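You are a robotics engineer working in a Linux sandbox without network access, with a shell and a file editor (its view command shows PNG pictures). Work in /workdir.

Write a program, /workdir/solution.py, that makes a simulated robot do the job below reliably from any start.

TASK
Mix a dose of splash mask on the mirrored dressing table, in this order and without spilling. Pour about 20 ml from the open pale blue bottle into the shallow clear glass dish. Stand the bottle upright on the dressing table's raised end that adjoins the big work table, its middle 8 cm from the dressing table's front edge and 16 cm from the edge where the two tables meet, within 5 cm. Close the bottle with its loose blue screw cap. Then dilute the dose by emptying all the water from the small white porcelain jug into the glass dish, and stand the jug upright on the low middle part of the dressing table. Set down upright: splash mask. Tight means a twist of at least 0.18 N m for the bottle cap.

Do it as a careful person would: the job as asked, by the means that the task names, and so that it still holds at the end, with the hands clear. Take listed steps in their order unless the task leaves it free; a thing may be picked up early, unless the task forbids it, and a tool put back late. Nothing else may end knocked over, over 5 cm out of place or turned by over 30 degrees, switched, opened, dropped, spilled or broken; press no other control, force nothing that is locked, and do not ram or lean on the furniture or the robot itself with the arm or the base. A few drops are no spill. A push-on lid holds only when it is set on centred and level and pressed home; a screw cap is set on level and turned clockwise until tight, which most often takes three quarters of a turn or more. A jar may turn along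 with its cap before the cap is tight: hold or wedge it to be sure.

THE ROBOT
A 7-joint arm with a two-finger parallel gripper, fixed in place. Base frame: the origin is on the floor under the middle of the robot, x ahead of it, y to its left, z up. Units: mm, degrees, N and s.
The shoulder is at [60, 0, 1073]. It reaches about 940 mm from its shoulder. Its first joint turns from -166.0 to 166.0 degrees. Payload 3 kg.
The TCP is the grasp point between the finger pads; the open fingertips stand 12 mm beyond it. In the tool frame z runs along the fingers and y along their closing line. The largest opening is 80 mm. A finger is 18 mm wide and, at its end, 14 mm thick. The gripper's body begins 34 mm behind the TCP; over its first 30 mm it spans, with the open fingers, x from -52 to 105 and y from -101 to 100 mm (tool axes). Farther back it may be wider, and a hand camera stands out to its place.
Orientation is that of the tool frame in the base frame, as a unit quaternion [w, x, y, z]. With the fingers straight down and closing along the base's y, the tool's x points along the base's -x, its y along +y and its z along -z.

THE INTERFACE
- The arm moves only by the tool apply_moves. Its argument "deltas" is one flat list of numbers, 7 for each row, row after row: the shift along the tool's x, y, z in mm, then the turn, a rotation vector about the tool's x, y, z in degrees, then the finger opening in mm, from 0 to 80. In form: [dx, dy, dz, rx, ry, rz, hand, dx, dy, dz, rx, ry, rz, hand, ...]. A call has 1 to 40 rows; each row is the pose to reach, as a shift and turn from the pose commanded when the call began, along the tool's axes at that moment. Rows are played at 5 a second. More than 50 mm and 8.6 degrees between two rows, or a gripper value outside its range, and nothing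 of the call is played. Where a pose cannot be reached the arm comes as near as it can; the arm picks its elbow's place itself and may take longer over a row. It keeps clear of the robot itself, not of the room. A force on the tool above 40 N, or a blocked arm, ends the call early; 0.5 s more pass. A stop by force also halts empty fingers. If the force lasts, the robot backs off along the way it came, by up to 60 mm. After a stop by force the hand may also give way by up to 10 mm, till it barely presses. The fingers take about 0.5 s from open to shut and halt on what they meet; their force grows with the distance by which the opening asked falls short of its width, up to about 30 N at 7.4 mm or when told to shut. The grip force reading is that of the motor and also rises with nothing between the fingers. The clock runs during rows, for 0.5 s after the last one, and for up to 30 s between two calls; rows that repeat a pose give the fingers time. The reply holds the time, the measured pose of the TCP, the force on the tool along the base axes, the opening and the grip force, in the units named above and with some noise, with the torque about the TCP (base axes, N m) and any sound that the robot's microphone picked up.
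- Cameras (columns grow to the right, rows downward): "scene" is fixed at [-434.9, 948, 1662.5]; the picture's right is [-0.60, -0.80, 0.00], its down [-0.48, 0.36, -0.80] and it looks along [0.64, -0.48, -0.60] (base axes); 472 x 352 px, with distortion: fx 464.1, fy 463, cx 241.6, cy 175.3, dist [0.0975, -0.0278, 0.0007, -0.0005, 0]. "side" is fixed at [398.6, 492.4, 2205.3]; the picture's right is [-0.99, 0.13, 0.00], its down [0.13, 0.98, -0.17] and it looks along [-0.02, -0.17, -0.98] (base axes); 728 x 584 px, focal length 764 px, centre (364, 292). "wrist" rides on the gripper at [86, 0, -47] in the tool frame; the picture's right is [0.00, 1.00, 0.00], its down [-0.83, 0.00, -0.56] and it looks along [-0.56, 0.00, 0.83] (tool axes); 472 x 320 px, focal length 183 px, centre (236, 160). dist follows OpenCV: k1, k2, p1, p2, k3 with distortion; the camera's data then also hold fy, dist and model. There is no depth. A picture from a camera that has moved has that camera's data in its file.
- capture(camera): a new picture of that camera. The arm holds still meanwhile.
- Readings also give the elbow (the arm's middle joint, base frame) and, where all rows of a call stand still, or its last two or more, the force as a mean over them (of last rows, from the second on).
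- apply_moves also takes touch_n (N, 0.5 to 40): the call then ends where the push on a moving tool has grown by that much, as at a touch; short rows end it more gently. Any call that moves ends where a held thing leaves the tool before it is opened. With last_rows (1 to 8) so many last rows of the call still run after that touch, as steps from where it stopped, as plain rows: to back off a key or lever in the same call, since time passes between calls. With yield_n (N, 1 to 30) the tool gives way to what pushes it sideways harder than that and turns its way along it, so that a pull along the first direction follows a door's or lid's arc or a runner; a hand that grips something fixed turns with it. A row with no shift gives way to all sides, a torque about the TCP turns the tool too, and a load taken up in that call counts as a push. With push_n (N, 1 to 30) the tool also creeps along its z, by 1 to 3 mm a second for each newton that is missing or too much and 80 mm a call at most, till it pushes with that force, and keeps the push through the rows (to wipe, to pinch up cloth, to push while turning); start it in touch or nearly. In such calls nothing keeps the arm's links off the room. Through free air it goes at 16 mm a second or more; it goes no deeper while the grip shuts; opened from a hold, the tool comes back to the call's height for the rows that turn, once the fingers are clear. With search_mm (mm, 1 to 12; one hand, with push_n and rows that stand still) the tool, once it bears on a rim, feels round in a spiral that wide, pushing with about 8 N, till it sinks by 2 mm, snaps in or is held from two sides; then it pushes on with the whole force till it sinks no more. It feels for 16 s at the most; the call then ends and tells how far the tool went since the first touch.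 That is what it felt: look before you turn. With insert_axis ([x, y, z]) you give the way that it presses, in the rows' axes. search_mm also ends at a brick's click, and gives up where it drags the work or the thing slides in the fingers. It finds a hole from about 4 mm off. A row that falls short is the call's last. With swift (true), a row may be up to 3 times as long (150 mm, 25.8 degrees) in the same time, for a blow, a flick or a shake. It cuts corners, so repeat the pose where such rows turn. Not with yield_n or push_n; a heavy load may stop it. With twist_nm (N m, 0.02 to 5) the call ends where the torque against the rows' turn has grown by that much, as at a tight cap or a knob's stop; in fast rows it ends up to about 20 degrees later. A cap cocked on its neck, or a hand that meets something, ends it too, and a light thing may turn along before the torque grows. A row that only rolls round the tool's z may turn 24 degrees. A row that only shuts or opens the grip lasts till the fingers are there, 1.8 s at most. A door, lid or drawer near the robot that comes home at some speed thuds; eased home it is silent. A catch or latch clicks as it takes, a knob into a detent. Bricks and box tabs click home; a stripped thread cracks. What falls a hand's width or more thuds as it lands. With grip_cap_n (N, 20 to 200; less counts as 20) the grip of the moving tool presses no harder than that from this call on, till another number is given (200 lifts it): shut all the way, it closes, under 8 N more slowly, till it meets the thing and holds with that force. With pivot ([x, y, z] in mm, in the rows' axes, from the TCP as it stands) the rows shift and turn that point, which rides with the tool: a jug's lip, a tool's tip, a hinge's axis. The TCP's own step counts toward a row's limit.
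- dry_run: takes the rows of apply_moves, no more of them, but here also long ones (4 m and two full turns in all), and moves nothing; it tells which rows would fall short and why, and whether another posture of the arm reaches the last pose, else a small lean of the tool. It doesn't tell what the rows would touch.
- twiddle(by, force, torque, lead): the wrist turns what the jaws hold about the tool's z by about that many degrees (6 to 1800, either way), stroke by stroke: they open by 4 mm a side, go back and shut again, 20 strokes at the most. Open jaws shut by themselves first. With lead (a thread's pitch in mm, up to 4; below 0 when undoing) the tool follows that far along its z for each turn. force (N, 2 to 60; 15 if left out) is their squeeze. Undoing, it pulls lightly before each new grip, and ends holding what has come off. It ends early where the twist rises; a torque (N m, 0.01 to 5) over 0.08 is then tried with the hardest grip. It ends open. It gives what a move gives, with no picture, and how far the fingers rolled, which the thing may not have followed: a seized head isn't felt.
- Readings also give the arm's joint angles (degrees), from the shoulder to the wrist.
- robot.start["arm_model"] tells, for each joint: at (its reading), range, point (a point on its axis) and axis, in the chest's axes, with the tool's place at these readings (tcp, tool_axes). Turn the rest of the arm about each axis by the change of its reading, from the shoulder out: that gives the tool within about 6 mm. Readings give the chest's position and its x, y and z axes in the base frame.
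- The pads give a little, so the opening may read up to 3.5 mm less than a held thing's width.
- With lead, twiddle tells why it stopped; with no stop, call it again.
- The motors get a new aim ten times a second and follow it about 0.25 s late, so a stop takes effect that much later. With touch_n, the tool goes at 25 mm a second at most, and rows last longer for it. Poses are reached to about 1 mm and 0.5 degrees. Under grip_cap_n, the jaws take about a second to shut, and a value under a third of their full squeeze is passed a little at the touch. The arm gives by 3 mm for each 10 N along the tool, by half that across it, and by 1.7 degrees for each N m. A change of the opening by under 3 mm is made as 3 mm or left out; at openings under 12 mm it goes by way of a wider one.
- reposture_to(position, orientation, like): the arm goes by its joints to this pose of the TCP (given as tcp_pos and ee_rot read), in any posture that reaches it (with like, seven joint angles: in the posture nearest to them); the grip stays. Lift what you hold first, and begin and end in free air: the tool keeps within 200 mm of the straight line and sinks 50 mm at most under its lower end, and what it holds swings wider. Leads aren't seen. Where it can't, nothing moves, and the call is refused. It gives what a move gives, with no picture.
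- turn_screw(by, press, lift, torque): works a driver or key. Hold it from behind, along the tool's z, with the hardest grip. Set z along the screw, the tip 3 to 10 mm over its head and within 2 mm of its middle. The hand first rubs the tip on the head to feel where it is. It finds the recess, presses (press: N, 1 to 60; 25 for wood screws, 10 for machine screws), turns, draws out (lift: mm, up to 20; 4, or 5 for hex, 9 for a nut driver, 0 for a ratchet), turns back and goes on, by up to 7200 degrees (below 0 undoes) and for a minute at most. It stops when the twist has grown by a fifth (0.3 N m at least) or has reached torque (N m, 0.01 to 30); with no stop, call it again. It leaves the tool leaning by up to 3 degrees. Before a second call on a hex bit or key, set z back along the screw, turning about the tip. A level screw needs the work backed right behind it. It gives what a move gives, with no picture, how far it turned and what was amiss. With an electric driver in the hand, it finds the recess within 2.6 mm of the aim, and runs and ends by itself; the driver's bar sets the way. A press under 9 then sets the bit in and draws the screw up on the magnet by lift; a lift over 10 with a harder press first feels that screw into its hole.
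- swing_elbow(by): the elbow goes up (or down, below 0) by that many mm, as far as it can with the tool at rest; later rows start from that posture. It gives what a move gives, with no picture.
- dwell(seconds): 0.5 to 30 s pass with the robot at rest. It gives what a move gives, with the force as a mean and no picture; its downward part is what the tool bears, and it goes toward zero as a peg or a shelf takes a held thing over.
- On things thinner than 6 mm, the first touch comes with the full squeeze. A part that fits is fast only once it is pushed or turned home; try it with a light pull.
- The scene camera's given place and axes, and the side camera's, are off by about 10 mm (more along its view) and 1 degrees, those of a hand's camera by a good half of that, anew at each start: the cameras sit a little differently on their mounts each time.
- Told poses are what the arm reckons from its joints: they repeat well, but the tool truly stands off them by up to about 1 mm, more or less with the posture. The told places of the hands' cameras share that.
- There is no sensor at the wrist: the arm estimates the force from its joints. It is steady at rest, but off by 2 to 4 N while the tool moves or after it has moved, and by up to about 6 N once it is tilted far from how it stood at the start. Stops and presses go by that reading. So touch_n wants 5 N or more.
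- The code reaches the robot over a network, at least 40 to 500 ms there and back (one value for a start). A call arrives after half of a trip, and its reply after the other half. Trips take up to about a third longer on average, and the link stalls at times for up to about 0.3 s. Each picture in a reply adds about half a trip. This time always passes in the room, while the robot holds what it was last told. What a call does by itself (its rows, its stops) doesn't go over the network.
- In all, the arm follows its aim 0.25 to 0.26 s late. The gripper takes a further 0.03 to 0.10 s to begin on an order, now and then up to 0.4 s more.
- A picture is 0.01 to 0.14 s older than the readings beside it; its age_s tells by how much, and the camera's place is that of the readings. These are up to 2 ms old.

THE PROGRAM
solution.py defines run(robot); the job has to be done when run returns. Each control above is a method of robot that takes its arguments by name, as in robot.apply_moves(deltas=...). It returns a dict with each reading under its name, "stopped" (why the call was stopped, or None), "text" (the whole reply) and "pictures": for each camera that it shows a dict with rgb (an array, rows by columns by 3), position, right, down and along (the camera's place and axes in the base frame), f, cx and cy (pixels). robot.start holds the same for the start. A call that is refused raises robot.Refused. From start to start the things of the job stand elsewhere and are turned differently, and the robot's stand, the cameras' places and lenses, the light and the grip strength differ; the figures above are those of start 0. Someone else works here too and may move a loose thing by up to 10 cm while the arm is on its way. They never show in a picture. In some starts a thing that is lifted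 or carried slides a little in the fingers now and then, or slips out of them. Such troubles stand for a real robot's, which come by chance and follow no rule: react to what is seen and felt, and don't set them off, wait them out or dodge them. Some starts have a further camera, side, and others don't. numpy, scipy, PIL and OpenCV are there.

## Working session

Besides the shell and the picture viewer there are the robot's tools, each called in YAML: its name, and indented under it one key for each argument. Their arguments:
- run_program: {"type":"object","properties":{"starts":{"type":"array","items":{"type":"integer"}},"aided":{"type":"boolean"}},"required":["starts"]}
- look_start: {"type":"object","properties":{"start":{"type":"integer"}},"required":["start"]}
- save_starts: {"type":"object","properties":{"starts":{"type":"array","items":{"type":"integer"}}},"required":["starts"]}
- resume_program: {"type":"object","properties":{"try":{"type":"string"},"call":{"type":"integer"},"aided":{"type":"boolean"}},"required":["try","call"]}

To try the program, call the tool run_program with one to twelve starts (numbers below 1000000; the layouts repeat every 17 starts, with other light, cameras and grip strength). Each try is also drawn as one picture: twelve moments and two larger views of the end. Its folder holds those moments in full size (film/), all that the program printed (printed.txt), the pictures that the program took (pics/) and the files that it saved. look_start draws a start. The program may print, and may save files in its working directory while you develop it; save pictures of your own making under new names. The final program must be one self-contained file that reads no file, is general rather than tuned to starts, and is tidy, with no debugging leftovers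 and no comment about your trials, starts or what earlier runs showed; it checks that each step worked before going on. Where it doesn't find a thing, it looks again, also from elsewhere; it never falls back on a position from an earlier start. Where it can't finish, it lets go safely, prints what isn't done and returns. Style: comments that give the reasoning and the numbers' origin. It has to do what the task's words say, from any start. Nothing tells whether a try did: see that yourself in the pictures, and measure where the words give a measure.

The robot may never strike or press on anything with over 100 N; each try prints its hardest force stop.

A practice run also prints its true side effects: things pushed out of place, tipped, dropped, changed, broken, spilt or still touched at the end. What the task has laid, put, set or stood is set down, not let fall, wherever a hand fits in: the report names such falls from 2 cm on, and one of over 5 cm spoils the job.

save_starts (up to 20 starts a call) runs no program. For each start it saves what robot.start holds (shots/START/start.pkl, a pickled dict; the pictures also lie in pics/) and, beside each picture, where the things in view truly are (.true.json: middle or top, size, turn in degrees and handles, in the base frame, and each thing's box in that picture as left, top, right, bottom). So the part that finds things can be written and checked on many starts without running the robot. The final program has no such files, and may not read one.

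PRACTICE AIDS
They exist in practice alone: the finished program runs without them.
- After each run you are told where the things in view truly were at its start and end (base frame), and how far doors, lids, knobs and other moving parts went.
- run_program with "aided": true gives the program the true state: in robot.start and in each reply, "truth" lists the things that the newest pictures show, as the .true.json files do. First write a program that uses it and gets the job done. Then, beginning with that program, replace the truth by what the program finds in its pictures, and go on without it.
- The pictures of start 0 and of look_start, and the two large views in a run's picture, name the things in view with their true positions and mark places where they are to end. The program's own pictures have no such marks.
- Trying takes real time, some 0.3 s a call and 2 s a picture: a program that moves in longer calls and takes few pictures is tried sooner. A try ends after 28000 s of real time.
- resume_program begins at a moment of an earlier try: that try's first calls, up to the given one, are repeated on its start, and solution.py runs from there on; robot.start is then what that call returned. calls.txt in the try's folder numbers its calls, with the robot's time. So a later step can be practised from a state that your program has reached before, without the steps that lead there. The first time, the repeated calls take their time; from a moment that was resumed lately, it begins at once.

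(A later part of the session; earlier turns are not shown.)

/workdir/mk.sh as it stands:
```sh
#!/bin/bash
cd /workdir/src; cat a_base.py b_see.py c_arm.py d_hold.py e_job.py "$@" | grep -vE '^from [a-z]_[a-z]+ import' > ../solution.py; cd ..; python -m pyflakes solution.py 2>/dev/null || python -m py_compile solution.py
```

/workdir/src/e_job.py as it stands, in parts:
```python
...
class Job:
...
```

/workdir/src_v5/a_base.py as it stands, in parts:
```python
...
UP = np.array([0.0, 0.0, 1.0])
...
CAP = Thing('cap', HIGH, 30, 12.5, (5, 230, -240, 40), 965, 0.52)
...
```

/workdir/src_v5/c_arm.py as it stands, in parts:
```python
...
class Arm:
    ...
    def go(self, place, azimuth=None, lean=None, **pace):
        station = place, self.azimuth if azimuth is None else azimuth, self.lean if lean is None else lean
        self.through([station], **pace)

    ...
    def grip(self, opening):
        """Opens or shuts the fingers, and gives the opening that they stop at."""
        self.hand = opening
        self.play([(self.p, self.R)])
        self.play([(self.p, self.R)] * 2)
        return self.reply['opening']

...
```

run_program:
  starts: [3001,3002,3003,3004,3005,3006,3007,3008,3009,3010,3011,3012]

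```text
start 3001: the program ran to its end; ended at 600 s after 349 calls; force stops 0; side effects: none; picture: runs/041_start3001/film.png
truly, at the start (base frame, mm): splash mask bottle middle [235.0, 727.0, 867.0], turned -136.0 degrees; crystal dish middle [353.0, 495.0, 770.0], turned -135.0 degrees; dressing table book end top [212.0, 636.0, 800.0], turned -135.0 degrees; small porcelain jug middle [609.0, 215.0, 795.0], turned 128.0 degrees; dressing table top top [594.0, 410.0, 754.0], turned -135.0 degrees; bottle cap middle [170.0, 665.0, 815.0], turned -135.0 degrees; bamboo stirrer middle [21.0, 743.0, 803.0], turned 48.0 degrees
truly, at the end (base frame, mm): splash mask bottle middle [237.0, 606.0, 867.0], turned 13.0 degrees; crystal dish middle [353.0, 495.0, 770.0], turned -135.0 degrees; dressing table book end top [212.0, 636.0, 800.0], turned -135.0 degrees; small porcelain jug middle [584.0, 254.0, 795.0], turned -35.0 degrees; dressing table top top [594.0, 410.0, 754.0], turned -135.0 degrees; bottle cap middle [237.0, 606.0, 932.0], turned -33.0 degrees; jar lid middle [316.0, 696.0, 829.0], turned -45.0 degrees; small glass jar middle [316.0, 696.0, 816.0], turned -45.0 degrees; book cover middle [387.0, 797.0, 886.0], turned to -0.0 degrees (shut 0.0, open 175.0); black hardback book middle [387.0, 796.0, 878.0], turned -135.0 degrees; green hardback book middle [376.0, 806.0, 852.0], turned -135.0 degrees; jar lid middle [124.0, 817.0, 839.0], turned -45.0 degrees; gold bead bracelet middle [485.0, 659.0, 839.0], turned -95.0 degrees; beige paperback book middle [376.0, 807.0, 825.0], turned -135.0 degrees; clay mask jar middle [124.0, 817.0, 821.0], turned -45.0 degrees; white paperback book middle [371.0, 805.0, 809.0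], turned -134.0 degrees
truly, parts that move: dressing table top right drawer slides from 0 (shut) to 273 (open) mm: 0 at the start, 0 to 0 on the way, 0 at the end; floss case lid turns from 0 (shut) to 115 (open) degrees: -0 at the start, -0 to -0 on the way, -0 at the end; book cover turns from 0 (shut) to 175 (open) degrees: -0 at the start, -0 to -0 on the way, -0 at the end; dressing table top left drawer slides from 0 (shut) to 273 (open) mm: 0 at the start, 0 to 0 on the way, 0 at the end; jewelry box top drawer slides from 0 (shut) to 95 (open) mm: 0 at the start, 0 to 0 on the way, 0 at the end; dressing table wide drawer slides from 0 (shut) to 257 (open) mm: 0 at the start, 0 to 0 on the way, 0 at the end
poured 19 ml
done

start 3002: the program ran to its end; ended at 549 s after 371 calls; force stops 4, the hardest at 40 N; side effects: none; picture: runs/041_start3002/film.png
truly, at the start (base frame, mm): splash mask bottle middle [322.0, 647.0, 867.0], turned -105.0 degrees; crystal dish middle [354.0, 495.0, 770.0], turned -135.0 degrees; dressing table book end top [212.0, 636.0, 800.0], turned -135.0 degrees; small porcelain jug middle [611.0, 214.0, 795.0], turned 140.0 degrees; dressing table top top [594.0, 410.0, 754.0], turned -135.0 degrees
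truly, at the end (base frame, mm): splash mask bottle middle [241.0, 610.0, 867.0], turned 36.0 degrees; crystal dish middle [354.0, 495.0, 770.0], turned -135.0 degrees; dressing table book end top [212.0, 636.0, 800.0], turned -135.0 degrees; small porcelain jug middle [582.0, 256.0, 795.0], turned -35.0 degrees; dressing table top top [594.0, 410.0, 754.0], turned -135.0 degrees; bottle cap middle [241.0, 610.0, 932.0], turned -41.0 degrees; jar lid middle [316.0, 695.0, 829.0], turned -45.0 degrees; small glass jar middle [316.0, 695.0, 816.0], turned -45.0 degrees; book cover middle [388.0, 797.0, 886.0], turned to -0.0 degrees (shut 0.0, open 175.0); black hardback book middle [387.0, 796.0, 878.0], turned -135.0 degrees; green hardback book middle [377.0, 806.0, 852.0], turned -135.0 degrees; jar lid middle [124.0, 817.0, 839.0], turned -45.0 degrees; gold bead bracelet middle [485.0, 659.0, 839.0], turned -95.0 degrees; beige paperback book middle [376.0, 807.0, 825.0], turned -136.0 degrees; clay mask jar middle [124.0, 817.0, 821.0], turned -45.0 degrees; white paperback book middle [371.0, 805.0, 809.0], turned -134.0 degrees
truly, parts that move: dressing table top right drawer slides from 0 (shut) to 273 (open) mm: 0 at the start, 0 to 0 on the way, 0 at the end; floss case lid turns from 0 (shut) to 115 (open) degrees: -0 at the start, -0 to -0 on the way, -0 at the end; book cover turns from 0 (shut) to 175 (open) degrees: -0 at the start, -0 to -0 on the way, -0 at the end; dressing table top left drawer slides from 0 (shut) to 273 (open) mm: 0 at the start, 0 to 0 on the way, 0 at the end; jewelry box top drawer slides from 0 (shut) to 95 (open) mm: 0 at the start, 0 to 0 on the way, 0 at the end; dressing table wide drawer slides from 0 (shut) to 257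 (open) mm: 0 at the start, 0 to 0 on the way, 0 at the end
poured 20 ml
done

start 3003: the program ran to its end; ended at 489 s after 321 calls; force stops 2, the hardest at 40 N; side effects: none; picture: runs/041_start3003/film.png
truly, at the start (base frame, mm): splash mask bottle middle [357.0, 683.0, 867.0], turned -105.0 degrees; crystal dish middle [384.0, 514.0, 770.0], turned 60.0 degrees; dressing table book end top [247.0, 672.0, 800.0], turned -135.0 degrees; small porcelain jug middle [689.0, 374.0, 795.0], turned 58.0 degrees; dressing table top top [629.0, 445.0, 754.0], turned -135.0 degrees; jar lid middle [352.0, 731.0, 829.0], turned -45.0 degrees; jar lid middle [487.0, 573.0, 774.0], turned -45.0 degrees; bottle cap middle [205.0, 700.0, 815.0], turned -135.0 degrees; torn mask sachet middle [506.0, 442.0, 758.0], its own corners [[601.0, 446.0, 757.0], [515.0, 537.0, 757.0], [413.0, 440.0, 760.0], [497.0, 348.0, 759.0]], 100% lying open; black jar middle [487.0, 573.0, 766.0], turned -45.0 degrees; small glass jar middle [352.0, 731.0, 816.0], turned -45.0 degrees; gold beaded ring middle [550.0, 638.0, 837.0], turned -135.0 degrees; used backing paper middle [525.0, 457.0, 763.0], its own corners [[451.0, 441.0, 764.0], [460.0, 453.0, 764.0], [554.0, 412.0, 765.0], [545.0, 400.0, 761.0]], 58% lying open; gold bead bracelet middle [520.0, 694.0, 839.0], turned -95.0 degrees; flower stopper middle [619.0, 571.0, 851.0], turned -83.0 degrees; purple stone middle [583.0, 678.0, 888.0], turned -111.0 degrees
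truly, at the end (base frame, mm): splash mask bottle middle [274.0, 642.0, 867.0], turned 42.0 degrees; crystal dish middle [384.0, 514.0, 770.0], turned 60.0 degrees; dressing table book end top [247.0, 672.0, 800.0], turned -135.0 degrees; small porcelain jug middle [615.0, 293.0, 795.0], turned -37.0 degrees; dressing table top top [629.0, 445.0, 754.0], turned -135.0 degrees; bottle cap middle [274.0, 642.0, 932.0], turned -36.0 degrees; jar lid middle [352.0, 731.0, 829.0], turned -45.0 degrees; small glass jar middle [352.0, 731.0, 816.0], turned -45.0 degrees; book cover middle [423.0, 832.0, 886.0], turned to -0.0 degrees (shut 0.0, open 175.0); black hardback book middle [422.0, 831.0, 878.0], turned -135.0 degrees; green hardback book middle [412.0, 841.0, 852.0], turned -135.0 degrees; jar lid middle [159.0, 852.0, 839.0], turned -45.0 degrees; gold bead bracelet middle [520.0, 694.0, 839.0], turned -95.0 degrees; beige paperback book middle [412.0, 842.0, 825.0], turned -136.0 degrees; clay mask jar middle [159.0, 852.0, 821.0], turned -45.0 degrees; white paperback book middle [406.0, 840.0, 809.0], turned -134.0 degrees
truly, parts that move: dressing table top right drawer slides from 0 (shut) to 273 (open) mm: 0 at the start, 0 to 0 on the way, 0 at the end; floss case lid turns from 0 (shut) to 115 (open) degrees: -0 at the start, -0 to -0 on the way, -0 at the end; book cover turns from 0 (shut) to 175 (open) degrees: -0 at the start, -0 to -0 on the way, -0 at the end; dressing table top left drawer slides from 0 (shut) to 273 (open) mm: 0 at the start, 0 to 0 on the way, 0 at the end; jewelry box top drawer slides from 0 (shut) to 95 (open) mm: 0 at the start, 0 to 0 on the way, 0 at the end; dressing table wide drawer slides from 0 (shut) to 257 (open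) mm: 0 at the start, 0 to 0 on the way, 0 at the end
poured 21 ml
done

start 3004: the program ran to its end; ended at 468 s after 315 calls; force stops 0; side effects: none; picture: runs/041_start3004/film.png
truly, at the start (base frame, mm): splash mask bottle middle [322.0, 647.0, 867.0], turned -105.0 degrees; crystal dish middle [361.0, 491.0, 770.0], turned -124.0 degrees; dressing table book end top [212.0, 636.0, 800.0], turned -135.0 degrees; small porcelain jug middle [642.0, 184.0, 795.0], turned 137.0 degrees; dressing table top top [594.0, 410.0, 754.0], turned -135.0 degrees; bottle cap middle [170.0, 665.0, 815.0], turned -135.0 degrees; jar lid middle [316.0, 695.0, 829.0], turned -45.0 degrees; small glass jar middle [316.0, 695.0, 816.0], turned -45.0 degrees; book cover middle [388.0, 797.0, 886.0], turned to -0.0 degrees (shut 0.0, open 175.0); black hardback book middle [387.0, 796.0, 878.0], turned -135.0 degrees; jar lid middle [451.0, 537.0, 774.0], turned -45.0 degrees; gold bead bracelet middle [485.0, 659.0, 839.0], turned -95.0 degrees; jar lid middle [124.0, 817.0, 839.0], turned -45.0 degrees
truly, at the end (base frame, mm): splash mask bottle middle [237.0, 607.0, 867.0], turned 45.0 degrees; crystal dish middle [361.0, 491.0, 770.0], turned -124.0 degrees; dressing table book end top [212.0, 636.0, 800.0], turned -135.0 degrees; small porcelain jug middle [582.0, 261.0, 795.0], turned -35.0 degrees; dressing table top top [594.0, 410.0, 754.0], turned -135.0 degrees; bottle cap middle [237.0, 607.0, 932.0], turned -31.0 degrees; jar lid middle [316.0, 695.0, 829.0], turned -45.0 degrees; small glass jar middle [316.0, 695.0, 816.0], turned -45.0 degrees; book cover middle [388.0, 797.0, 886.0], turned to -0.0 degrees (shut 0.0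, open 175.0); black hardback book middle [387.0, 796.0, 878.0], turned -135.0 degrees; green hardback book middle [377.0, 806.0, 852.0], turned -135.0 degrees; jar lid middle [124.0, 817.0, 839.0], turned -45.0 degrees; gold bead bracelet middle [485.0, 659.0, 839.0], turned -95.0 degrees; beige paperback book middle [376.0, 807.0, 825.0], turned -136.0 degrees; clay mask jar middle [124.0, 817.0, 821.0], turned -45.0 degrees; white paperback book middle [371.0, 805.0, 809.0], turned -134.0 degrees
truly, parts that move: book cover turns from 0 (shut) to 175 (open) degrees: -0 at the start, -0 to -0 on the way, -0 at the end; dressing table top right drawer slides from 0 (shut) to 273 (open) mm: 0 at the start, 0 to 0 on the way, 0 at the end; dressing table wide drawer slides from 0 (shut) to 257 (open) mm: 0 at the start, 0 to 0 on the way, 0 at the end; floss case lid turns from 0 (shut) to 115 (open) degrees: -0 at the start, -0 to -0 on the way, -0 at the end; dressing table top left drawer slides from 0 (shut) to 273 (open) mm: 0 at the start, 0 to 0 on the way, 0 at the end; jewelry box top drawer slides from 0 (shut) to 95 (open) mm: 0 at the start, 0 to 0 on the way, 0 at the end
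poured 19 ml
done

start 3005: the program ran to its end; ended at 491 s after 344 calls; force stops 2, the hardest at 41 N; side effects: none; picture: runs/041_start3005/film.png
truly, at the start (base frame, mm): splash mask bottle middle [393.0, 647.0, 867.0], turned -105.0 degrees; crystal dish middle [414.0, 485.0, 770.0], turned -81.0 degrees; dressing table book end top [283.0, 636.0, 800.0], turned -135.0 degrees; small porcelain jug middle [739.0, 158.0, 795.0], turned 49.0 degrees; dressing table top top [665.0, 410.0, 754.0], turned -135.0 degrees
truly, at the end (base frame, mm): splash mask bottle middle [310.0, 607.0, 867.0], turned 40.0 degrees; crystal dish middle [414.0, 485.0, 770.0], turned -81.0 degrees; dressing table book end top [283.0, 636.0, 800.0], turned -135.0 degrees; small porcelain jug middle [650.0, 259.0, 795.0], turned -35.0 degrees; dressing table top top [665.0, 410.0, 754.0], turned -135.0 degrees; bottle cap middle [310.0, 607.0, 932.0], turned -38.0 degrees; jar lid middle [387.0, 695.0, 829.0], turned -45.0 degrees; small glass jar middle [387.0, 695.0, 816.0], turned -45.0 degrees; book cover middle [458.0, 797.0, 886.0], turned to -0.0 degrees (shut 0.0, open 175.0); black hardback book middle [457.0, 796.0, 878.0], turned -135.0 degrees; green hardback book middle [447.0, 806.0, 852.0], turned -135.0 degrees; jar lid middle [194.0, 817.0, 839.0], turned -45.0 degrees; gold bead bracelet middle [556.0, 659.0, 839.0], turned -95.0 degrees; beige paperback book middle [447.0, 807.0, 825.0], turned -136.0 degrees; clay mask jar middle [194.0, 817.0, 821.0], turned -45.0 degrees; white paperback book middle [442.0, 805.0, 809.0], turned -134.0 degrees
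truly, parts that move: dressing table top right drawer slides from 0 (shut) to 273 (open) mm: 0 at the start, 0 to 0 on the way, 0 at the end; dressing table wide drawer slides from 0 (shut) to 257 (open) mm: 0 at the start, 0 to 0 on the way, 0 at the end; floss case lid turns from 0 (shut) to 115 (open) degrees: -0 at the start, -0 to -0 on the way, -0 at the end; book cover turns from 0 (shut) to 175 (open) degrees: -0 at the start, -0 to -0 on the way, -0 at the end; dressing table top left drawer slides from 0 (shut) to 273 (open) mm: 0 at the start, 0 to 0 on the way, 0 at the end; jewelry box top drawer slides from 0 (shut) to 95 (open) mm: 0 at the start, 0 to 0 on the way, 0 at the end; dressing table second right drawer slides from 0 (shut) to 273 (open) mm: 0 at the start, 0 to 0 on the way, 0 at the end
poured 20 ml
done

start 3006: the program ran to its end; ended at 466 s after 332 calls; force stops 0; side effects: none; picture: runs/041_start3006/film.png
truly, at the start (base frame, mm): splash mask bottle middle [651.0, 202.0, 867.0], turned 12.0 degrees; crystal dish middle [537.0, 96.0, 770.0], turned -79.0 degrees; dressing table book end top [550.0, 300.0, 800.0], turned -180.0 degrees; small porcelain jug middle [524.0, -240.0, 795.0], turned -6.0 degrees; dressing table top top [660.0, -130.0, 754.0], turned -180.0 degrees
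truly, at the end (base frame, mm): splash mask bottle middle [546.0, 261.0, 867.0], turned 163.0 degrees; crystal dish middle [537.0, 96.0, 770.0], turned -79.0 degrees; dressing table book end top [550.0, 300.0, 800.0], turned -180.0 degrees; small porcelain jug middle [544.0, -230.0, 795.0], turned -80.0 degrees; dressing table top top [660.0, -130.0, 754.0], turned -180.0 degrees; bottle cap middle [546.0, 261.0, 932.0], turned -78.0 degrees; jar lid middle [666.0, 268.0, 829.0], turned -90.0 degrees; small glass jar middle [666.0, 268.0, 816.0], turned -90.0 degrees; book cover middle [788.0, 290.0, 886.0], turned to -0.0 degrees (shut 0.0, open 175.0); black hardback book middle [786.0, 290.0, 878.0], turned 180.0 degrees; green hardback book middle [786.0, 304.0, 852.0], turned -180.0 degrees; jar lid middle [615.0, 490.0, 839.0], turned -90.0 degrees; gold bead bracelet middle [759.0, 123.0, 839.0], turned -140.0 degrees; beige paperback book middle [787.0, 304.0, 825.0], turned 179.0 degrees; clay mask jar middle [615.0, 490.0, 821.0], turned -90.0 degrees; white paperback book middle [781.0, 307.0, 809.0], turned -179.0 degrees
truly, parts that move: dressing table top right drawer slides from 0 (shut) to 273 (open) mm: 0 at the start, 0 to 0 on the way, 0 at the end; dressing table wide drawer slides from 0 (shut) to 257 (open) mm: 0 at the start, 0 to 0 on the way, 0 at the end; floss case lid turns from 0 (shut) to 115 (open) degrees: -0 at the start, -0 to -0 on the way, -0 at the end; book cover turns from 0 (shut) to 175 (open) degrees: -0 at the start, -0 to -0 on the way, -0 at the end; dressing table top left drawer slides from 0 (shut) to 273 (open) mm: 0 at the start, 0 to 0 on the way, 0 at the end; jewelry box top drawer slides from 0 (shut) to 95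 (open) mm: 0 at the start, 0 to 0 on the way, 0 at the end
poured 21 ml
done

start 3007: the program ran to its end; ended at 541 s after 299 calls; force stops 0; side effects: none; picture: runs/041_start3007/film.png
truly, at the start (base frame, mm): splash mask bottle middle [322.0, 577.0, 867.0], turned -105.0 degrees; crystal dish middle [379.0, 407.0, 770.0], turned 141.0 degrees; dressing table book end top [212.0, 566.0, 800.0], turned -135.0 degrees; small porcelain jug middle [605.0, 167.0, 795.0], turned -135.0 degrees; dressing table top top [594.0, 339.0, 754.0], turned -135.0 degrees; bottle cap middle [170.0, 594.0, 815.0], turned -135.0 degrees; bamboo stirrer middle [22.0, 672.0, 803.0], turned 48.0 degrees; mask brush middle [-25.0, 703.0, 804.0], turned 41.0 degrees
truly, at the end (base frame, mm): splash mask bottle middle [236.0, 535.0, 867.0], turned 45.0 degrees; crystal dish middle [379.0, 407.0, 770.0], turned 141.0 degrees; dressing table book end top [212.0, 566.0, 800.0], turned -135.0 degrees; small porcelain jug middle [581.0, 186.0, 795.0], turned -37.0 degrees; dressing table top top [594.0, 339.0, 754.0], turned -135.0 degrees; bottle cap middle [236.0, 535.0, 932.0], turned -34.0 degrees; jar lid middle [316.0, 625.0, 829.0], turned -45.0 degrees; small glass jar middle [316.0, 625.0, 816.0], turned -45.0 degrees; book cover middle [388.0, 726.0, 886.0], turned to -0.0 degrees (shut 0.0, open 175.0); black hardback book middle [387.0, 725.0, 878.0], turned -135.0 degrees; green hardback book middle [377.0, 735.0, 852.0], turned -135.0 degrees; jar lid middle [124.0, 746.0, 839.0], turned -45.0 degrees; gold bead bracelet middle [485.0, 588.0, 839.0], turned -95.0 degrees; beige paperback book middle [376.0, 736.0, 825.0], turned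 -136.0 degrees; clay mask jar middle [124.0, 746.0, 821.0], turned -45.0 degrees; white paperback book middle [371.0, 734.0, 809.0], turned -134.0 degrees
truly, parts that move: dressing table top right drawer slides from 0 (shut) to 273 (open) mm: 0 at the start, 0 to 0 on the way, 0 at the end; dressing table wide drawer slides from 0 (shut) to 257 (open) mm: 0 at the start, 0 to 0 on the way, 0 at the end; floss case lid turns from 0 (shut) to 115 (open) degrees: -0 at the start, -0 to -0 on the way, -0 at the end; book cover turns from 0 (shut) to 175 (open) degrees: -0 at the start, -0 to -0 on the way, -0 at the end; dressing table top left drawer slides from 0 (shut) to 273 (open) mm: 0 at the start, 0 to 0 on the way, 0 at the end; jewelry box top drawer slides from 0 (shut) to 95 (open) mm: 0 at the start, 0 to 0 on the way, 0 at the end
poured 19 ml
done

start 3008: the program ran to its end; ended at 471 s after 324 calls; force stops 0; side effects: none; picture: runs/041_start3008/film.png
truly, at the start (base frame, mm): splash mask bottle middle [281.0, 706.0, 867.0], turned 153.0 degrees; crystal dish middle [358.0, 468.0, 770.0], turned 107.0 degrees; dressing table book end top [247.0, 601.0, 800.0], turned -135.0 degrees; small porcelain jug middle [640.0, 202.0, 795.0], turned -135.0 degrees; dressing table top top [629.0, 375.0, 754.0], turned -135.0 degrees; torn mask sachet middle [506.0, 371.0, 758.0], its own corners [[601.0, 375.0, 757.0], [515.0, 466.0, 757.0], [413.0, 369.0, 760.0], [497.0, 278.0, 759.0]], 100% lying open; used backing paper middle [525.0, 386.0, 763.0], its own corners [[451.0, 370.0, 764.0], [460.0, 382.0, 764.0], [554.0, 341.0, 765.0], [545.0, 329.0, 761.0]], 58% lying open; torn-off sachet strip middle [616.0, 313.0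, 754.0], its own corners [[634.0, 361.0, 754.0], [573.0, 274.0, 754.0], [588.0, 256.0, 754.0], [660.0, 358.0, 754.0]], 100% lying open; flower stopper middle [619.0, 500.0, 851.0], turned -83.0 degrees; jar lid middle [487.0, 502.0, 774.0], turned -45.0 degrees; floss case lid middle [559.0, 513.0, 783.0], turned to -0.0 degrees (shut 0.0, open 115.0); black jar middle [487.0, 502.0, 766.0], turned -45.0 degrees; gold beaded ring middle [550.0, 567.0, 837.0], turned -135.0 degrees; perfume bottle middle [620.0, 503.0, 795.0], turned -83.0 degrees
truly, at the end (base frame, mm): splash mask bottle middle [269.0, 574.0, 867.0], turned -64.0 degrees; crystal dish middle [358.0, 468.0, 770.0], turned 107.0 degrees; dressing table book end top [247.0, 601.0, 800.0], turned -135.0 degrees; small porcelain jug middle [615.0, 223.0, 795.0], turned -36.0 degrees; dressing table top top [629.0, 375.0, 754.0], turned -135.0 degrees; bottle cap middle [269.0, 574.0, 932.0], turned -33.0 degrees; jar lid middle [352.0, 660.0, 829.0], turned -45.0 degrees; small glass jar middle [352.0, 660.0, 816.0], turned -45.0 degrees; book cover middle [423.0, 762.0, 886.0], turned to -0.0 degrees (shut 0.0, open 175.0); black hardback book middle [422.0, 761.0, 878.0], turned -135.0 degrees; green hardback book middle [412.0, 770.0, 852.0], turned -135.0 degrees; jar lid middle [159.0, 781.0, 839.0], turned -45.0 degrees; gold bead bracelet middle [520.0, 624.0, 839.0], turned -95.0 degrees; beige paperback book middle [412.0, 771.0, 825.0], turned -136.0 degrees; clay mask jar middle [159.0, 781.0, 821.0], turned -45.0 degrees; white paperback book middle [406.0, 769.0, 809.0], turned -134.0 degrees
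truly, parts that move: floss case lid turns from 0 (shut) to 115 (open) degrees: -0 at the start, -0 to -0 on the way, -0 at the end; dressing table top right drawer slides from 0 (shut) to 273 (open) mm: 0 at the start, 0 to 0 on the way, 0 at the end; dressing table wide drawer slides from 0 (shut) to 257 (open) mm: 0 at the start, 0 to 0 on the way, 0 at the end; book cover turns from 0 (shut) to 175 (open) degrees: -0 at the start, -0 to -0 on the way, -0 at the end; dressing table top left drawer slides from 0 (shut) to 273 (open) mm: 0 at the start, 0 to 0 on the way, 0 at the end; jewelry box top drawer slides from 0 (shut) to 95 (open) mm: 0 at the start, 0 to 0 on the way, 0 at the end
poured 19 ml
done

start 3009: the program ran to its end; ended at 547 s after 386 calls; force stops 5, the hardest at 41 N; side effects: none; picture: runs/041_start3009/film.png
truly, at the start (base frame, mm): splash mask bottle middle [354.0, 571.0, 867.0], turned 102.0 degrees; crystal dish middle [334.0, 422.0, 770.0], turned 141.0 degrees; dressing table book end top [212.0, 566.0, 800.0], turned -135.0 degrees; small porcelain jug middle [662.0, 83.0, 795.0], turned 124.0 degrees; dressing table top top [594.0, 339.0, 754.0], turned -135.0 degrees; bottle cap middle [170.0, 594.0, 815.0], turned -135.0 degrees; jar lid middle [316.0, 625.0, 829.0], turned -45.0 degrees; small glass jar middle [316.0, 625.0, 816.0], turned -45.0 degrees; jar lid middle [451.0, 466.0, 774.0], turned -45.0 degrees; bamboo stirrer middle [22.0, 672.0, 803.0], turned 48.0 degrees; black jar middle [451.0, 466.0, 766.0], turned -45.0 degrees
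truly, at the end (base frame, mm): splash mask bottle middle [242.0, 533.0, 867.0], turned -119.0 degrees; crystal dish middle [334.0, 422.0, 770.0], turned 141.0 degrees; dressing table book end top [212.0, 566.0, 800.0], turned -135.0 degrees; small porcelain jug middle [581.0, 188.0, 795.0], turned -37.0 degrees; dressing table top top [594.0, 339.0, 754.0], turned -135.0 degrees; bottle cap middle [242.0, 533.0, 932.0], turned -43.0 degrees; jar lid middle [316.0, 625.0, 829.0], turned -45.0 degrees; small glass jar middle [316.0, 625.0, 816.0], turned -45.0 degrees; book cover middle [388.0, 726.0, 886.0], turned to -0.0 degrees (shut 0.0, open 175.0); black hardback book middle [387.0, 725.0, 878.0], turned -135.0 degrees; green hardback book middle [377.0, 735.0, 852.0], turned -135.0 degrees; jar lid middle [124.0, 746.0, 839.0], turned -45.0 degrees; gold bead bracelet middle [485.0, 588.0, 839.0], turned -95.0 degrees; beige paperback book middle [376.0, 736.0, 825.0], turned -136.0 degrees; clay mask jar middle [124.0, 746.0, 821.0], turned -45.0 degrees; white paperback book middle [371.0, 734.0, 809.0], turned -134.0 degrees
truly, parts that move: dressing table top right drawer slides from 0 (shut) to 273 (open) mm: 0 at the start, 0 to 0 on the way, 0 at the end; floss case lid turns from 0 (shut) to 115 (open) degrees: -0 at the start, -0 to -0 on the way, -0 at the end; book cover turns from 0 (shut) to 175 (open) degrees: -0 at the start, -0 to -0 on the way, -0 at the end; dressing table top left drawer slides from 0 (shut) to 273 (open) mm: 0 at the start, 0 to 0 on the way, 0 at the end; jewelry box top drawer slides from 0 (shut) to 95 (open) mm: 0 at the start, 0 to 0 on the way, 0 at the end; dressing table wide drawer slides from 0 (shut) to 257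 (open) mm: 0 at the start, 0 to 0 on the way, 0 at the end
poured 19 ml
done

start 3010: the program ran to its end; ended at 496 s after 307 calls; force stops 0; side effects: none; picture: runs/041_start3010/film.png
truly, at the start (base frame, mm): splash mask bottle middle [379.0, 663.0, 867.0], turned -135.0 degrees; crystal dish middle [367.0, 544.0, 770.0], turned -62.0 degrees; dressing table book end top [247.0, 672.0, 800.0], turned -135.0 degrees; small porcelain jug middle [650.0, 233.0, 795.0], turned -114.0 degrees; dressing table top top [629.0, 446.0, 754.0], turned -135.0 degrees; bottle cap middle [205.0, 700.0, 815.0], turned -135.0 degrees; jar lid middle [352.0, 731.0, 829.0], turned -45.0 degrees; small glass jar middle [352.0, 731.0, 816.0], turned -45.0 degrees; bamboo stirrer middle [57.0, 778.0, 803.0], turned 48.0 degrees
truly, at the end (base frame, mm): splash mask bottle middle [272.0, 644.0, 867.0], turned 16.0 degrees; crystal dish middle [367.0, 544.0, 770.0], turned -62.0 degrees; dressing table book end top [247.0, 672.0, 800.0], turned -135.0 degrees; small porcelain jug middle [617.0, 294.0, 795.0], turned -35.0 degrees; dressing table top top [629.0, 446.0, 754.0], turned -135.0 degrees; bottle cap middle [272.0, 644.0, 932.0], turned -32.0 degrees; jar lid middle [352.0, 731.0, 829.0], turned -45.0 degrees; small glass jar middle [352.0, 731.0, 816.0], turned -45.0 degrees; book cover middle [423.0, 832.0, 886.0], turned to -0.0 degrees (shut 0.0, open 175.0); black hardback book middle [422.0, 832.0, 878.0], turned -135.0 degrees; green hardback book middle [412.0, 841.0, 852.0], turned -135.0 degrees; jar lid middle [159.0, 852.0, 839.0], turned -45.0 degrees; gold bead bracelet middle [520.0, 694.0, 839.0], turned -95.0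 degrees; beige paperback book middle [412.0, 842.0, 825.0], turned -135.0 degrees; clay mask jar middle [159.0, 852.0, 821.0], turned -45.0 degrees; white paperback book middle [406.0, 840.0, 809.0], turned -134.0 degrees
truly, parts that move: dressing table top right drawer slides from 0 (shut) to 273 (open) mm: 0 at the start, 0 to 0 on the way, 0 at the end; floss case lid turns from 0 (shut) to 115 (open) degrees: -0 at the start, -0 to -0 on the way, -0 at the end; book cover turns from 0 (shut) to 175 (open) degrees: -0 at the start, -0 to -0 on the way, -0 at the end; dressing table top left drawer slides from 0 (shut) to 273 (open) mm: 0 at the start, 0 to 0 on the way, 0 at the end; jewelry box top drawer slides from 0 (shut) to 95 (open) mm: 0 at the start, 0 to 0 on the way, 0 at the end; dressing table wide drawer slides from 0 (shut) to 257 (open) mm: 0 at the start, 0 to 0 on the way, 0 at the end
poured 23 ml
done

start 3011: the program ran to its end; ended at 524 s after 334 calls; force stops 0; side effects: none; picture: runs/041_start3011/film.png
truly, at the start (base frame, mm): splash mask bottle middle [286.0, 683.0, 867.0], turned -105.0 degrees; crystal dish middle [318.0, 530.0, 770.0], turned -135.0 degrees; dressing table book end top [177.0, 672.0, 800.0], turned -135.0 degrees; small porcelain jug middle [623.0, 188.0, 795.0], turned 161.0 degrees; dressing table top top [559.0, 446.0, 754.0], turned -135.0 degrees; bottle cap middle [134.0, 700.0, 815.0], turned -135.0 degrees
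truly, at the end (base frame, mm): splash mask bottle middle [206.0, 642.0, 867.0], turned 41.0 degrees; crystal dish middle [318.0, 530.0, 770.0], turned -135.0 degrees; dressing table book end top [177.0, 672.0, 800.0], turned -135.0 degrees; small porcelain jug middle [545.0, 295.0, 795.0], turned -35.0 degrees; dressing table top top [559.0, 446.0, 754.0], turned -135.0 degrees; bottle cap middle [206.0, 642.0, 932.0], turned -33.0 degrees; jar lid middle [281.0, 731.0, 829.0], turned -45.0 degrees; small glass jar middle [281.0, 731.0, 816.0], turned -45.0 degrees; book cover middle [352.0, 832.0, 886.0], turned to -0.0 degrees (shut 0.0, open 175.0); black hardback book middle [351.0, 832.0, 878.0], turned -135.0 degrees; green hardback book middle [341.0, 841.0, 852.0], turned -135.0 degrees; jar lid middle [88.0, 852.0, 839.0], turned -45.0 degrees; gold bead bracelet middle [450.0, 694.0, 839.0], turned -95.0 degrees; beige paperback book middle [341.0, 842.0, 825.0], turned -135.0 degrees; clay mask jar middle [88.0, 852.0, 821.0], turned -45.0 degrees; white paperback book middle [335.0, 840.0, 809.0], turned -134.0 degrees
truly, parts that move: dressing table top right drawer slides from 0 (shut) to 273 (open) mm: 0 at the start, 0 to 0 on the way, 0 at the end; dressing table wide drawer slides from 0 (shut) to 257 (open) mm: 0 at the start, 0 to 0 on the way, 0 at the end; floss case lid turns from 0 (shut) to 115 (open) degrees: -0 at the start, -0 to -0 on the way, -0 at the end; book cover turns from 0 (shut) to 175 (open) degrees: -0 at the start, -0 to -0 on the way, -0 at the end; dressing table top left drawer slides from 0 (shut) to 273 (open) mm: 0 at the start, 0 to 0 on the way, 0 at the end; jewelry box top drawer slides from 0 (shut) to 95 (open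) mm: 0 at the start, 0 to 0 on the way, 0 at the end; dressing table second right drawer slides from 0 (shut) to 273 (open) mm: 0 at the start, 0 to 0 on the way, 0 at the end
poured 19 ml
done

start 3012: the program ran to its end; ended at 481 s after 335 calls; force stops 0; side effects: none; picture: runs/041_start3012/film.png
truly, at the start (base frame, mm): splash mask bottle middle [385.0, 591.0, 867.0], turned 107.0 degrees; crystal dish middle [402.0, 466.0, 770.0], turned 38.0 degrees; dressing table book end top [247.0, 601.0, 800.0], turned -135.0 degrees; small porcelain jug middle [728.0, 123.0, 795.0], turned 52.0 degrees; dressing table top top [629.0, 375.0, 754.0], turned -135.0 degrees
truly, at the end (base frame, mm): splash mask bottle middle [271.0, 571.0, 867.0], turned -103.0 degrees; crystal dish middle [402.0, 466.0, 770.0], turned 38.0 degrees; dressing table book end top [247.0, 601.0, 800.0], turned -135.0 degrees; small porcelain jug middle [615.0, 223.0, 795.0], turned -36.0 degrees; dressing table top top [629.0, 375.0, 754.0], turned -135.0 degrees; bottle cap middle [271.0, 571.0, 932.0], turned -33.0 degrees; jar lid middle [352.0, 660.0, 829.0], turned -45.0 degrees; small glass jar middle [352.0, 660.0, 816.0], turned -45.0 degrees; book cover middle [423.0, 762.0, 886.0], turned to -0.0 degrees (shut 0.0, open 175.0); black hardback book middle [422.0, 761.0, 878.0], turned -135.0 degrees; jar lid middle [159.0, 781.0, 839.0], turned -45.0 degrees; green hardback book middle [412.0, 770.0, 852.0], turned -135.0 degrees; gold bead bracelet middle [520.0, 624.0, 839.0], turned -95.0 degrees; beige paperback book middle [412.0, 771.0, 825.0], turned -136.0 degrees; clay mask jar middle [159.0, 781.0, 821.0], turned -45.0 degrees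; white paperback book middle [406.0, 769.0, 809.0], turned -134.0 degrees
truly, parts that move: dressing table top right drawer slides from 0 (shut) to 273 (open) mm: 0 at the start, 0 to 0 on the way, 0 at the end; floss case lid turns from 0 (shut) to 115 (open) degrees: -0 at the start, -0 to -0 on the way, -0 at the end; book cover turns from 0 (shut) to 175 (open) degrees: -0 at the start, -0 to -0 on the way, -0 at the end; dressing table top left drawer slides from 0 (shut) to 273 (open) mm: 0 at the start, 0 to 0 on the way, 0 at the end; jewelry box top drawer slides from 0 (shut) to 95 (open) mm: 0 at the start, 0 to 0 on the way, 0 at the end; dressing table wide drawer slides from 0 (shut) to 257 (open) mm: 0 at the start, 0 to 0 on the way, 0 at the end; dressing table second right drawer slides from 0 (shut) to 273 (open) mm: 0 at the start, 0 to 0 on the way, 0 at the end
poured 18 ml
done
```

View /workdir/runs/041_start3010/film.png

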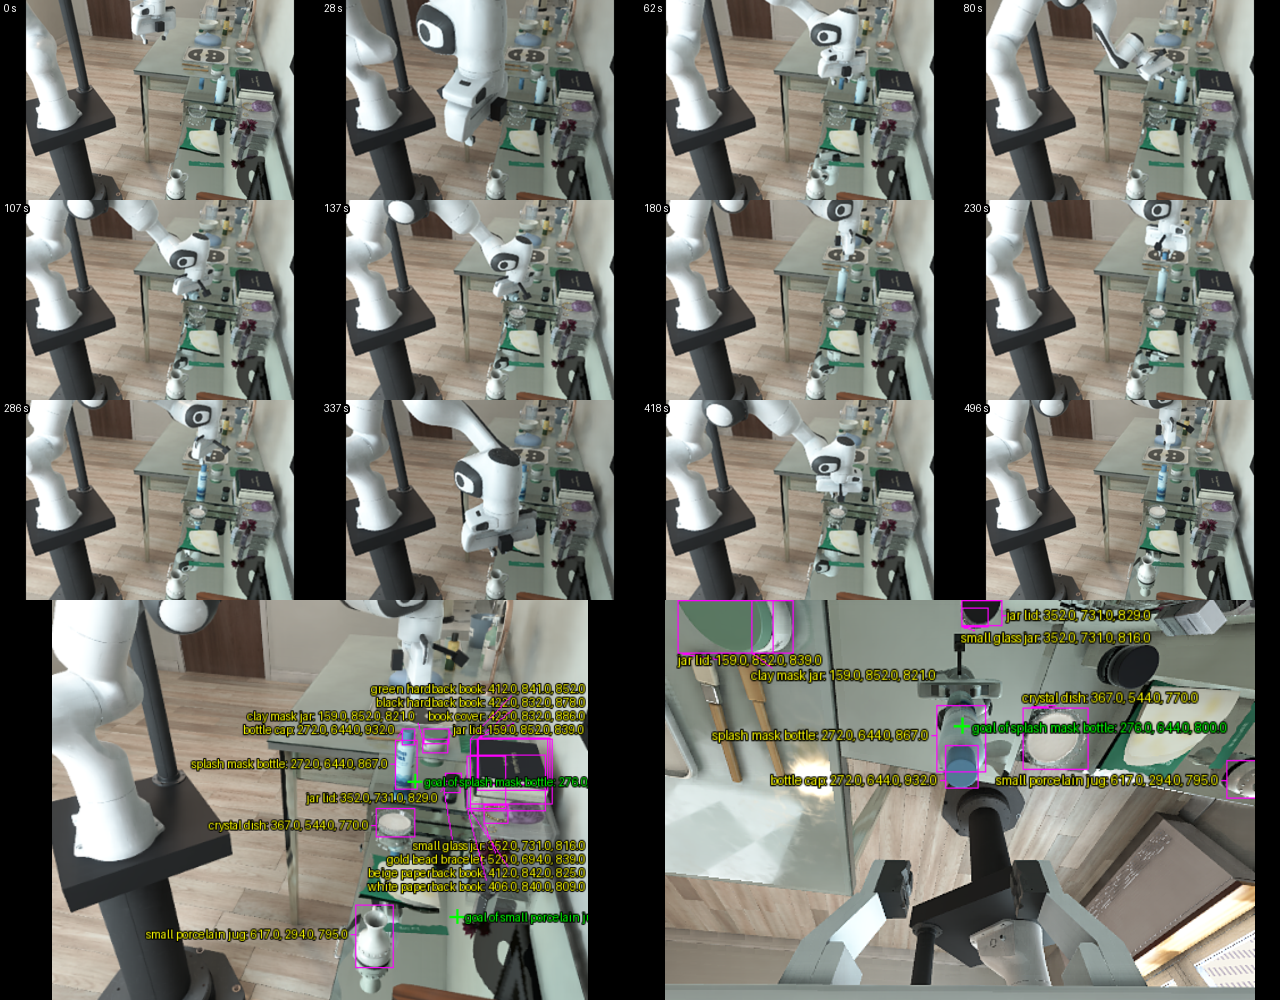

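```bash
cd /workdir && cp solution.py final_v2.py && rm -rf src_v6 && cp -r src src_v6 && ls runs/041_start3010 runs/041_start3010/pics | head -100 | tr '\n' ' '; cat dips.py; cat q8.py
```

```text
runs/041_start3010: calls.txt film film.png pics printed.txt solution.py  runs/041_start3010/pics: 000_scene.json 000_scene.png 000_side.json 000_side.png 000_wrist.json 000_wrist.png 002_wrist.json 002_wrist.png 005_wrist.json 005_wrist.png 007_wrist.json 007_wrist.png 010_wrist.json 010_wrist.png 015_wrist.json 015_wrist.png 020_wrist.json 020_wrist.png 023_wrist.json 023_wrist.png 025_wrist.json 025_wrist.png 028_wrist.json 028_wrist.png 030_wrist.json 030_wrist.png 034_wrist.json 034_wrist.png 036_wrist.json 036_wrist.png 039_wrist.json 039_wrist.png 043_wrist.json 043_wrist.png 045_wrist.json 045_wrist.png 047_wrist.json 047_wrist.png 051_wrist.json 051_wrist.png 053_wrist.json 053_wrist.png 058_wrist.json 058_wrist.png 060_wrist.json 060_wrist.png 063_wrist.json 063_wrist.png 065_wrist.json 065_wrist.png 068_wrist.json 068_wrist.png 070_wrist.json 070_wrist.png 073_wrist.json 073_wrist.png 078_wrist.json 078_wrist.png 080_wrist.json 080_wrist.png 085_wrist.json 085_wrist.png 088_wrist.json 088_wrist.png 092_wrist.json 092_wrist.png 095_wrist.json 095_wrist.png 099_wrist.json 099_wrist.png 102_wrist.json 102_wrist.png 106_wrist.json 106_wrist.png 109_wrist.json 109_wrist.png 112_wrist.json 112_wrist.png 122_wrist.json 122_wrist.png 124_wrist.json 124_wrist.png 126_wrist.json 126_wrist.png 130_wrist.json 130_wrist.png 132_wrist.json 132_wrist.png 134_wrist.json 134_wrist.png 139_wrist.json from an import *
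G=(24, 27, 30.8, 33.2, 35, 41), (3, 6.5, 13.3, 20, 25, 50)
for d in sorted(sum([glob.glob('runs/'+p) for p in sys.argv[1:]],[])):
    st,L=load(d); s=d[5:]; holds=[]; clock={}; c=0
    for e in L:
        if e[0]=='call': c=e[4].get('clock',c); clock[e[1]]=c; continue
        if e[2]=='hold' and e[3][0]['thing']=='bottle':
            h,_,p,R=e[3][:4]; A=hanging(180,h['upright']).T
            holds.append((np.degrees(np.arccos((R@A)[2,2])),e[1],h['upright']))
        if e[2]=='hold' and e[3][0]['thing']=='cap': break
        if e[2]=='pool':
            a=e[3]; r,ok=(a[1],a[2]>.4) if len(a)==4 else (a[0],a[1]>.35 and a[2]<.03)
            n=holds[-2][1]
            if ok: s+=' | %.1f°>%.1f'%(holds[-2][0],np.interp(r,*G))+('*' if holds[-1][2]!=holds[-3][2] else '')
            else: last=holds[-2][0]; s=d[5:]+' %.1f'%last
    print(s,' t=%.1f'%(clock[n+1]-clock[n-1]))
from an import *
for d in sorted(glob.glob('runs/'+sys.argv[1])):
    st,L=load(d); s=''; r0=None
    for e in L:
        if e[0]=='note' and e[2] in('hop','screwed','tighten','shot'):
            T=e[4]['T']; b,c=T[NAMES['bottle']],T[NAMES['cap']]
            rel=(c['yaw']-b['yaw'])
            if e[2]=='hop': r0=rel
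            s+=' %s%d'%(e[2][:2] if e[2]!='tighten' else '',(r0-rel-180)%360+180 if e[2]!='hop' else 0)+('*' if e[2]=='tighten' and e[3][2] else '')+('/' if b['tilt'] else '')
    print(d[5:],s)
```

run_program:
  starts: [2011]

```text
start 2011: the program ran to its end; ended at 514 s after 335 calls; force stops 0; side effects: none; picture: runs/042_start2011/film.png
truly, at the start (base frame, mm): splash mask bottle middle [348.0, 716.0, 867.0], turned 55.0 degrees; crystal dish middle [353.0, 566.0, 770.0], turned -135.0 degrees; dressing table book end top [212.0, 707.0, 800.0], turned -135.0 degrees; small porcelain jug middle [685.0, 223.0, 795.0], turned 134.0 degrees; dressing table top top [594.0, 481.0, 754.0], turned -135.0 degrees; torn-off sachet strip middle [580.0, 419.0, 754.0], its own corners [[599.0, 467.0, 754.0], [538.0, 380.0, 754.0], [553.0, 362.0, 754.0], [624.0, 465.0, 754.0]], 100% lying open
truly, at the end (base frame, mm): splash mask bottle middle [235.0, 676.0, 867.0], turned -153.0 degrees; crystal dish middle [353.0, 566.0, 770.0], turned -135.0 degrees; dressing table book end top [212.0, 707.0, 800.0], turned -135.0 degrees; small porcelain jug middle [581.0, 329.0, 795.0], turned -36.0 degrees; dressing table top top [594.0, 481.0, 754.0], turned -135.0 degrees; bottle cap middle [235.0, 676.0, 932.0], turned -30.0 degrees; jar lid middle [316.0, 766.0, 829.0], turned -45.0 degrees; small glass jar middle [316.0, 766.0, 816.0], turned -45.0 degrees; book cover middle [387.0, 868.0, 886.0], turned to -0.0 degrees (shut 0.0, open 175.0); black hardback book middle [386.0, 867.0, 878.0], turned -135.0 degrees; green hardback book middle [376.0, 877.0, 852.0], turned -135.0 degrees; jar lid middle [124.0, 887.0, 839.0],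 turned -45.0 degrees; gold bead bracelet middle [485.0, 730.0, 839.0], turned -95.0 degrees; beige paperback book middle [376.0, 878.0, 825.0], turned -135.0 degrees; clay mask jar middle [124.0, 887.0, 821.0], turned -45.0 degrees; white paperback book middle [371.0, 876.0, 809.0], turned -134.0 degrees
truly, parts that move: dressing table top right drawer slides from 0 (shut) to 273 (open) mm: 0 at the start, 0 to 0 on the way, 0 at the end; floss case lid turns from 0 (shut) to 115 (open) degrees: -0 at the start, -0 to -0 on the way, -0 at the end; book cover turns from 0 (shut) to 175 (open) degrees: -0 at the start, -0 to -0 on the way, -0 at the end; dressing table top left drawer slides from 0 (shut) to 273 (open) mm: 0 at the start, 0 to 0 on the way, 0 at the end; jewelry box top drawer slides from 0 (shut) to 95 (open) mm: 0 at the start, 0 to 0 on the way, 0 at the end; dressing table wide drawer slides from 0 (shut) to 257 (open) mm: 0 at the start, 0 to 0 on the way, 0 at the end; dressing table second right drawer slides from 0 (shut) to 273 (open) mm: 0 at the start, 0 to 0 on the way, 0 at the end
trouble with pouring the dose: the bottle has slid too far in the fingers
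poured 22 ml
done
```

```bash
cd /workdir && sed -n 70,135p runs/041_start3010/calls.txt | cut -c1-110 | grep -n "dwell\|capture" | head -50
```

```text
1:70 127.6 s capture
2:71 129.6 s dwell
4:73 133.5 s dwell
5:74 133.7 s capture
7:76 137.5 s capture
8:77 139.4 s dwell
10:79 143.3 s dwell
11:80 143.6 s capture
13:82 147.1 s capture
14:83 149.0 s dwell
16:85 153.0 s dwell
17:86 153.2 s capture
19:88 159.6 s capture
22:91 164.3 s capture
30:99 180.5 s capture
32:101 182.9 s capture
34:103 185.3 s capture
37:106 193.0 s capture
39:108 195.5 s capture
41:110 197.9 s capture
45:114 209.9 s capture
52:121 219.4 s capture
54:123 221.4 s capture
56:125 224.6 s capture
59:128 228.1 s capture
61:130 230.6 s capture
63:132 233.0 s capture
65:134 234.7 s capture
```

```bash
cd /workdir && cat > src/x_capslide.py <<'E'
# development: a regrip higher up stands for a slide of the cap
SLIDES = [20, 12, 6]
LATE = False
_lift, _check = Job.lift, Job.check_hold
def lift(self, height):
    arm = self.arm
    if self.hold.thing is CAP and SLIDES:
        d = SLIDES.pop(0); print('slide', d, SPY.n)
        arm.grip(40); arm.go(arm.p + d * UP, mm=8); print(' opening', arm.grip(0))
    _lift(self, height)
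def check(self):
    if LATE and self.hold.thing is CAP: return
    try: return _check(self)
    finally: print(' moved', self.hold and self.hold.moved, self.hold and np.round(self.hold.scores, 2), self.hold and round(self.hold.clear, 2))
Job.lift, Job.check_hold = lift, check
Job.pour_dose = Job.empty_jug = Job.stand_jug = lambda self: None
E
./mk.sh z_dev.py x_capslide.py; sed -n 95,116p runs/041_start3010/calls.txt | cut -c1-100
```

```text
95 172.9 s apply_moves
96 174.8 s apply_moves
97 178.7 s apply_moves
98 180.2 s apply_moves
99 180.5 s capture
100 182.7 s apply_moves
101 182.9 s capture
102 185.1 s apply_moves
103 185.3 s capture
104 191.7 s apply_moves
105 192.8 s apply_moves
106 193.0 s capture
107 195.3 s apply_moves
108 195.5 s capture
109 197.7 s apply_moves
110 197.9 s capture
111 205.9 s apply_moves
112 208.0 s apply_moves
113 209.7 s apply_moves
114 209.9 s capture
115 212.0 s apply_moves
116 213.5 s apply_moves
```

resume_program:
  try: "041_start3010"
  call: 114
  aided: true

```text
start 3010: the program ran to its end; ended at 501 s after 201 calls; force stops 0; side effects: none; picture: runs/043_start3010/film.png
truly, at the start (base frame, mm): splash mask bottle middle [379.0, 663.0, 867.0], turned -135.0 degrees; crystal dish middle [367.0, 544.0, 770.0], turned -62.0 degrees; dressing table book end top [247.0, 672.0, 800.0], turned -135.0 degrees; small porcelain jug middle [650.0, 233.0, 795.0], turned -114.0 degrees; dressing table top top [629.0, 446.0, 754.0], turned -135.0 degrees; bottle cap middle [205.0, 700.0, 815.0], turned -135.0 degrees; jar lid middle [352.0, 731.0, 829.0], turned -45.0 degrees; small glass jar middle [352.0, 731.0, 816.0], turned -45.0 degrees; bamboo stirrer middle [57.0, 778.0, 803.0], turned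 48.0 degrees
truly, at the end (base frame, mm): splash mask bottle middle [271.0, 642.0, 867.0], turned 16.0 degrees; crystal dish middle [367.0, 544.0, 770.0], turned -62.0 degrees; dressing table book end top [247.0, 672.0, 800.0], turned -135.0 degrees; small porcelain jug middle [650.0, 233.0, 795.0], turned -114.0 degrees; dressing table top top [629.0, 446.0, 754.0], turned -135.0 degrees; bottle cap middle [271.0, 642.0, 932.0], turned -33.0 degrees; jar lid middle [352.0, 731.0, 829.0], turned -45.0 degrees; small glass jar middle [352.0, 731.0, 816.0], turned -45.0 degrees; book cover middle [423.0, 832.0, 886.0], turned to -0.0 degrees (shut 0.0, open 175.0); black hardback book middle [422.0, 832.0, 878.0], turned -135.0 degrees; green hardback book middle [412.0, 841.0, 852.0], turned -135.0 degrees; jar lid middle [159.0, 852.0, 839.0], turned -45.0 degrees; gold bead bracelet middle [520.0, 694.0, 839.0], turned -95.0 degrees; beige paperback book middle [412.0, 842.0, 825.0], turned -135.0 degrees; clay mask jar middle [159.0, 852.0, 821.0], turned -45.0 degrees; white paperback book middle [406.0, 840.0, 809.0], turned -134.0 degrees
truly, parts that move: dressing table top right drawer slides from 0 (shut) to 273 (open) mm: 0 at the start, 0 to 0 on the way, 0 at the end; floss case lid turns from 0 (shut) to 115 (open) degrees: -0 at the start, -0 to -0 on the way, -0 at the end; book cover turns from 0 (shut) to 175 (open) degrees: -0 at the start, -0 to -0 on the way, -0 at the end; dressing table top left drawer slides from 0 (shut) to 273 (open) mm: 0 at the start, 0 to 0 on the way, 0 at the end; jewelry box top drawer slides from 0 (shut) to 95 (open) mm: 0 at the start, 0 to 0 on the way, 0 at the end
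slide 20 49
 opening 23.7
 moved [19.  0.] [0.56 0.77] 0.81
trouble with putting the cap on: the cap has slid too far in the fingers
slide 12 81
 opening 24.0
 moved [12.  0.] [0.62 0.78] 0.81
trouble with putting the cap on: the cap has slid too far in the fingers
slide 6 112
 opening 24.6
 moved [6. 0.] [0.64 0.81] 0.81
 moved [6. 0.] [0.74 0.74] 0.81
done
```

```bash
cd /workdir && sed -i 's/^SLIDES = .*/SLIDES = [19]/; s/^LATE = False/LATE = True/' src/x_capslide.py && ./mk.sh z_dev.py x_capslide.py
```

```text
(no output)
```

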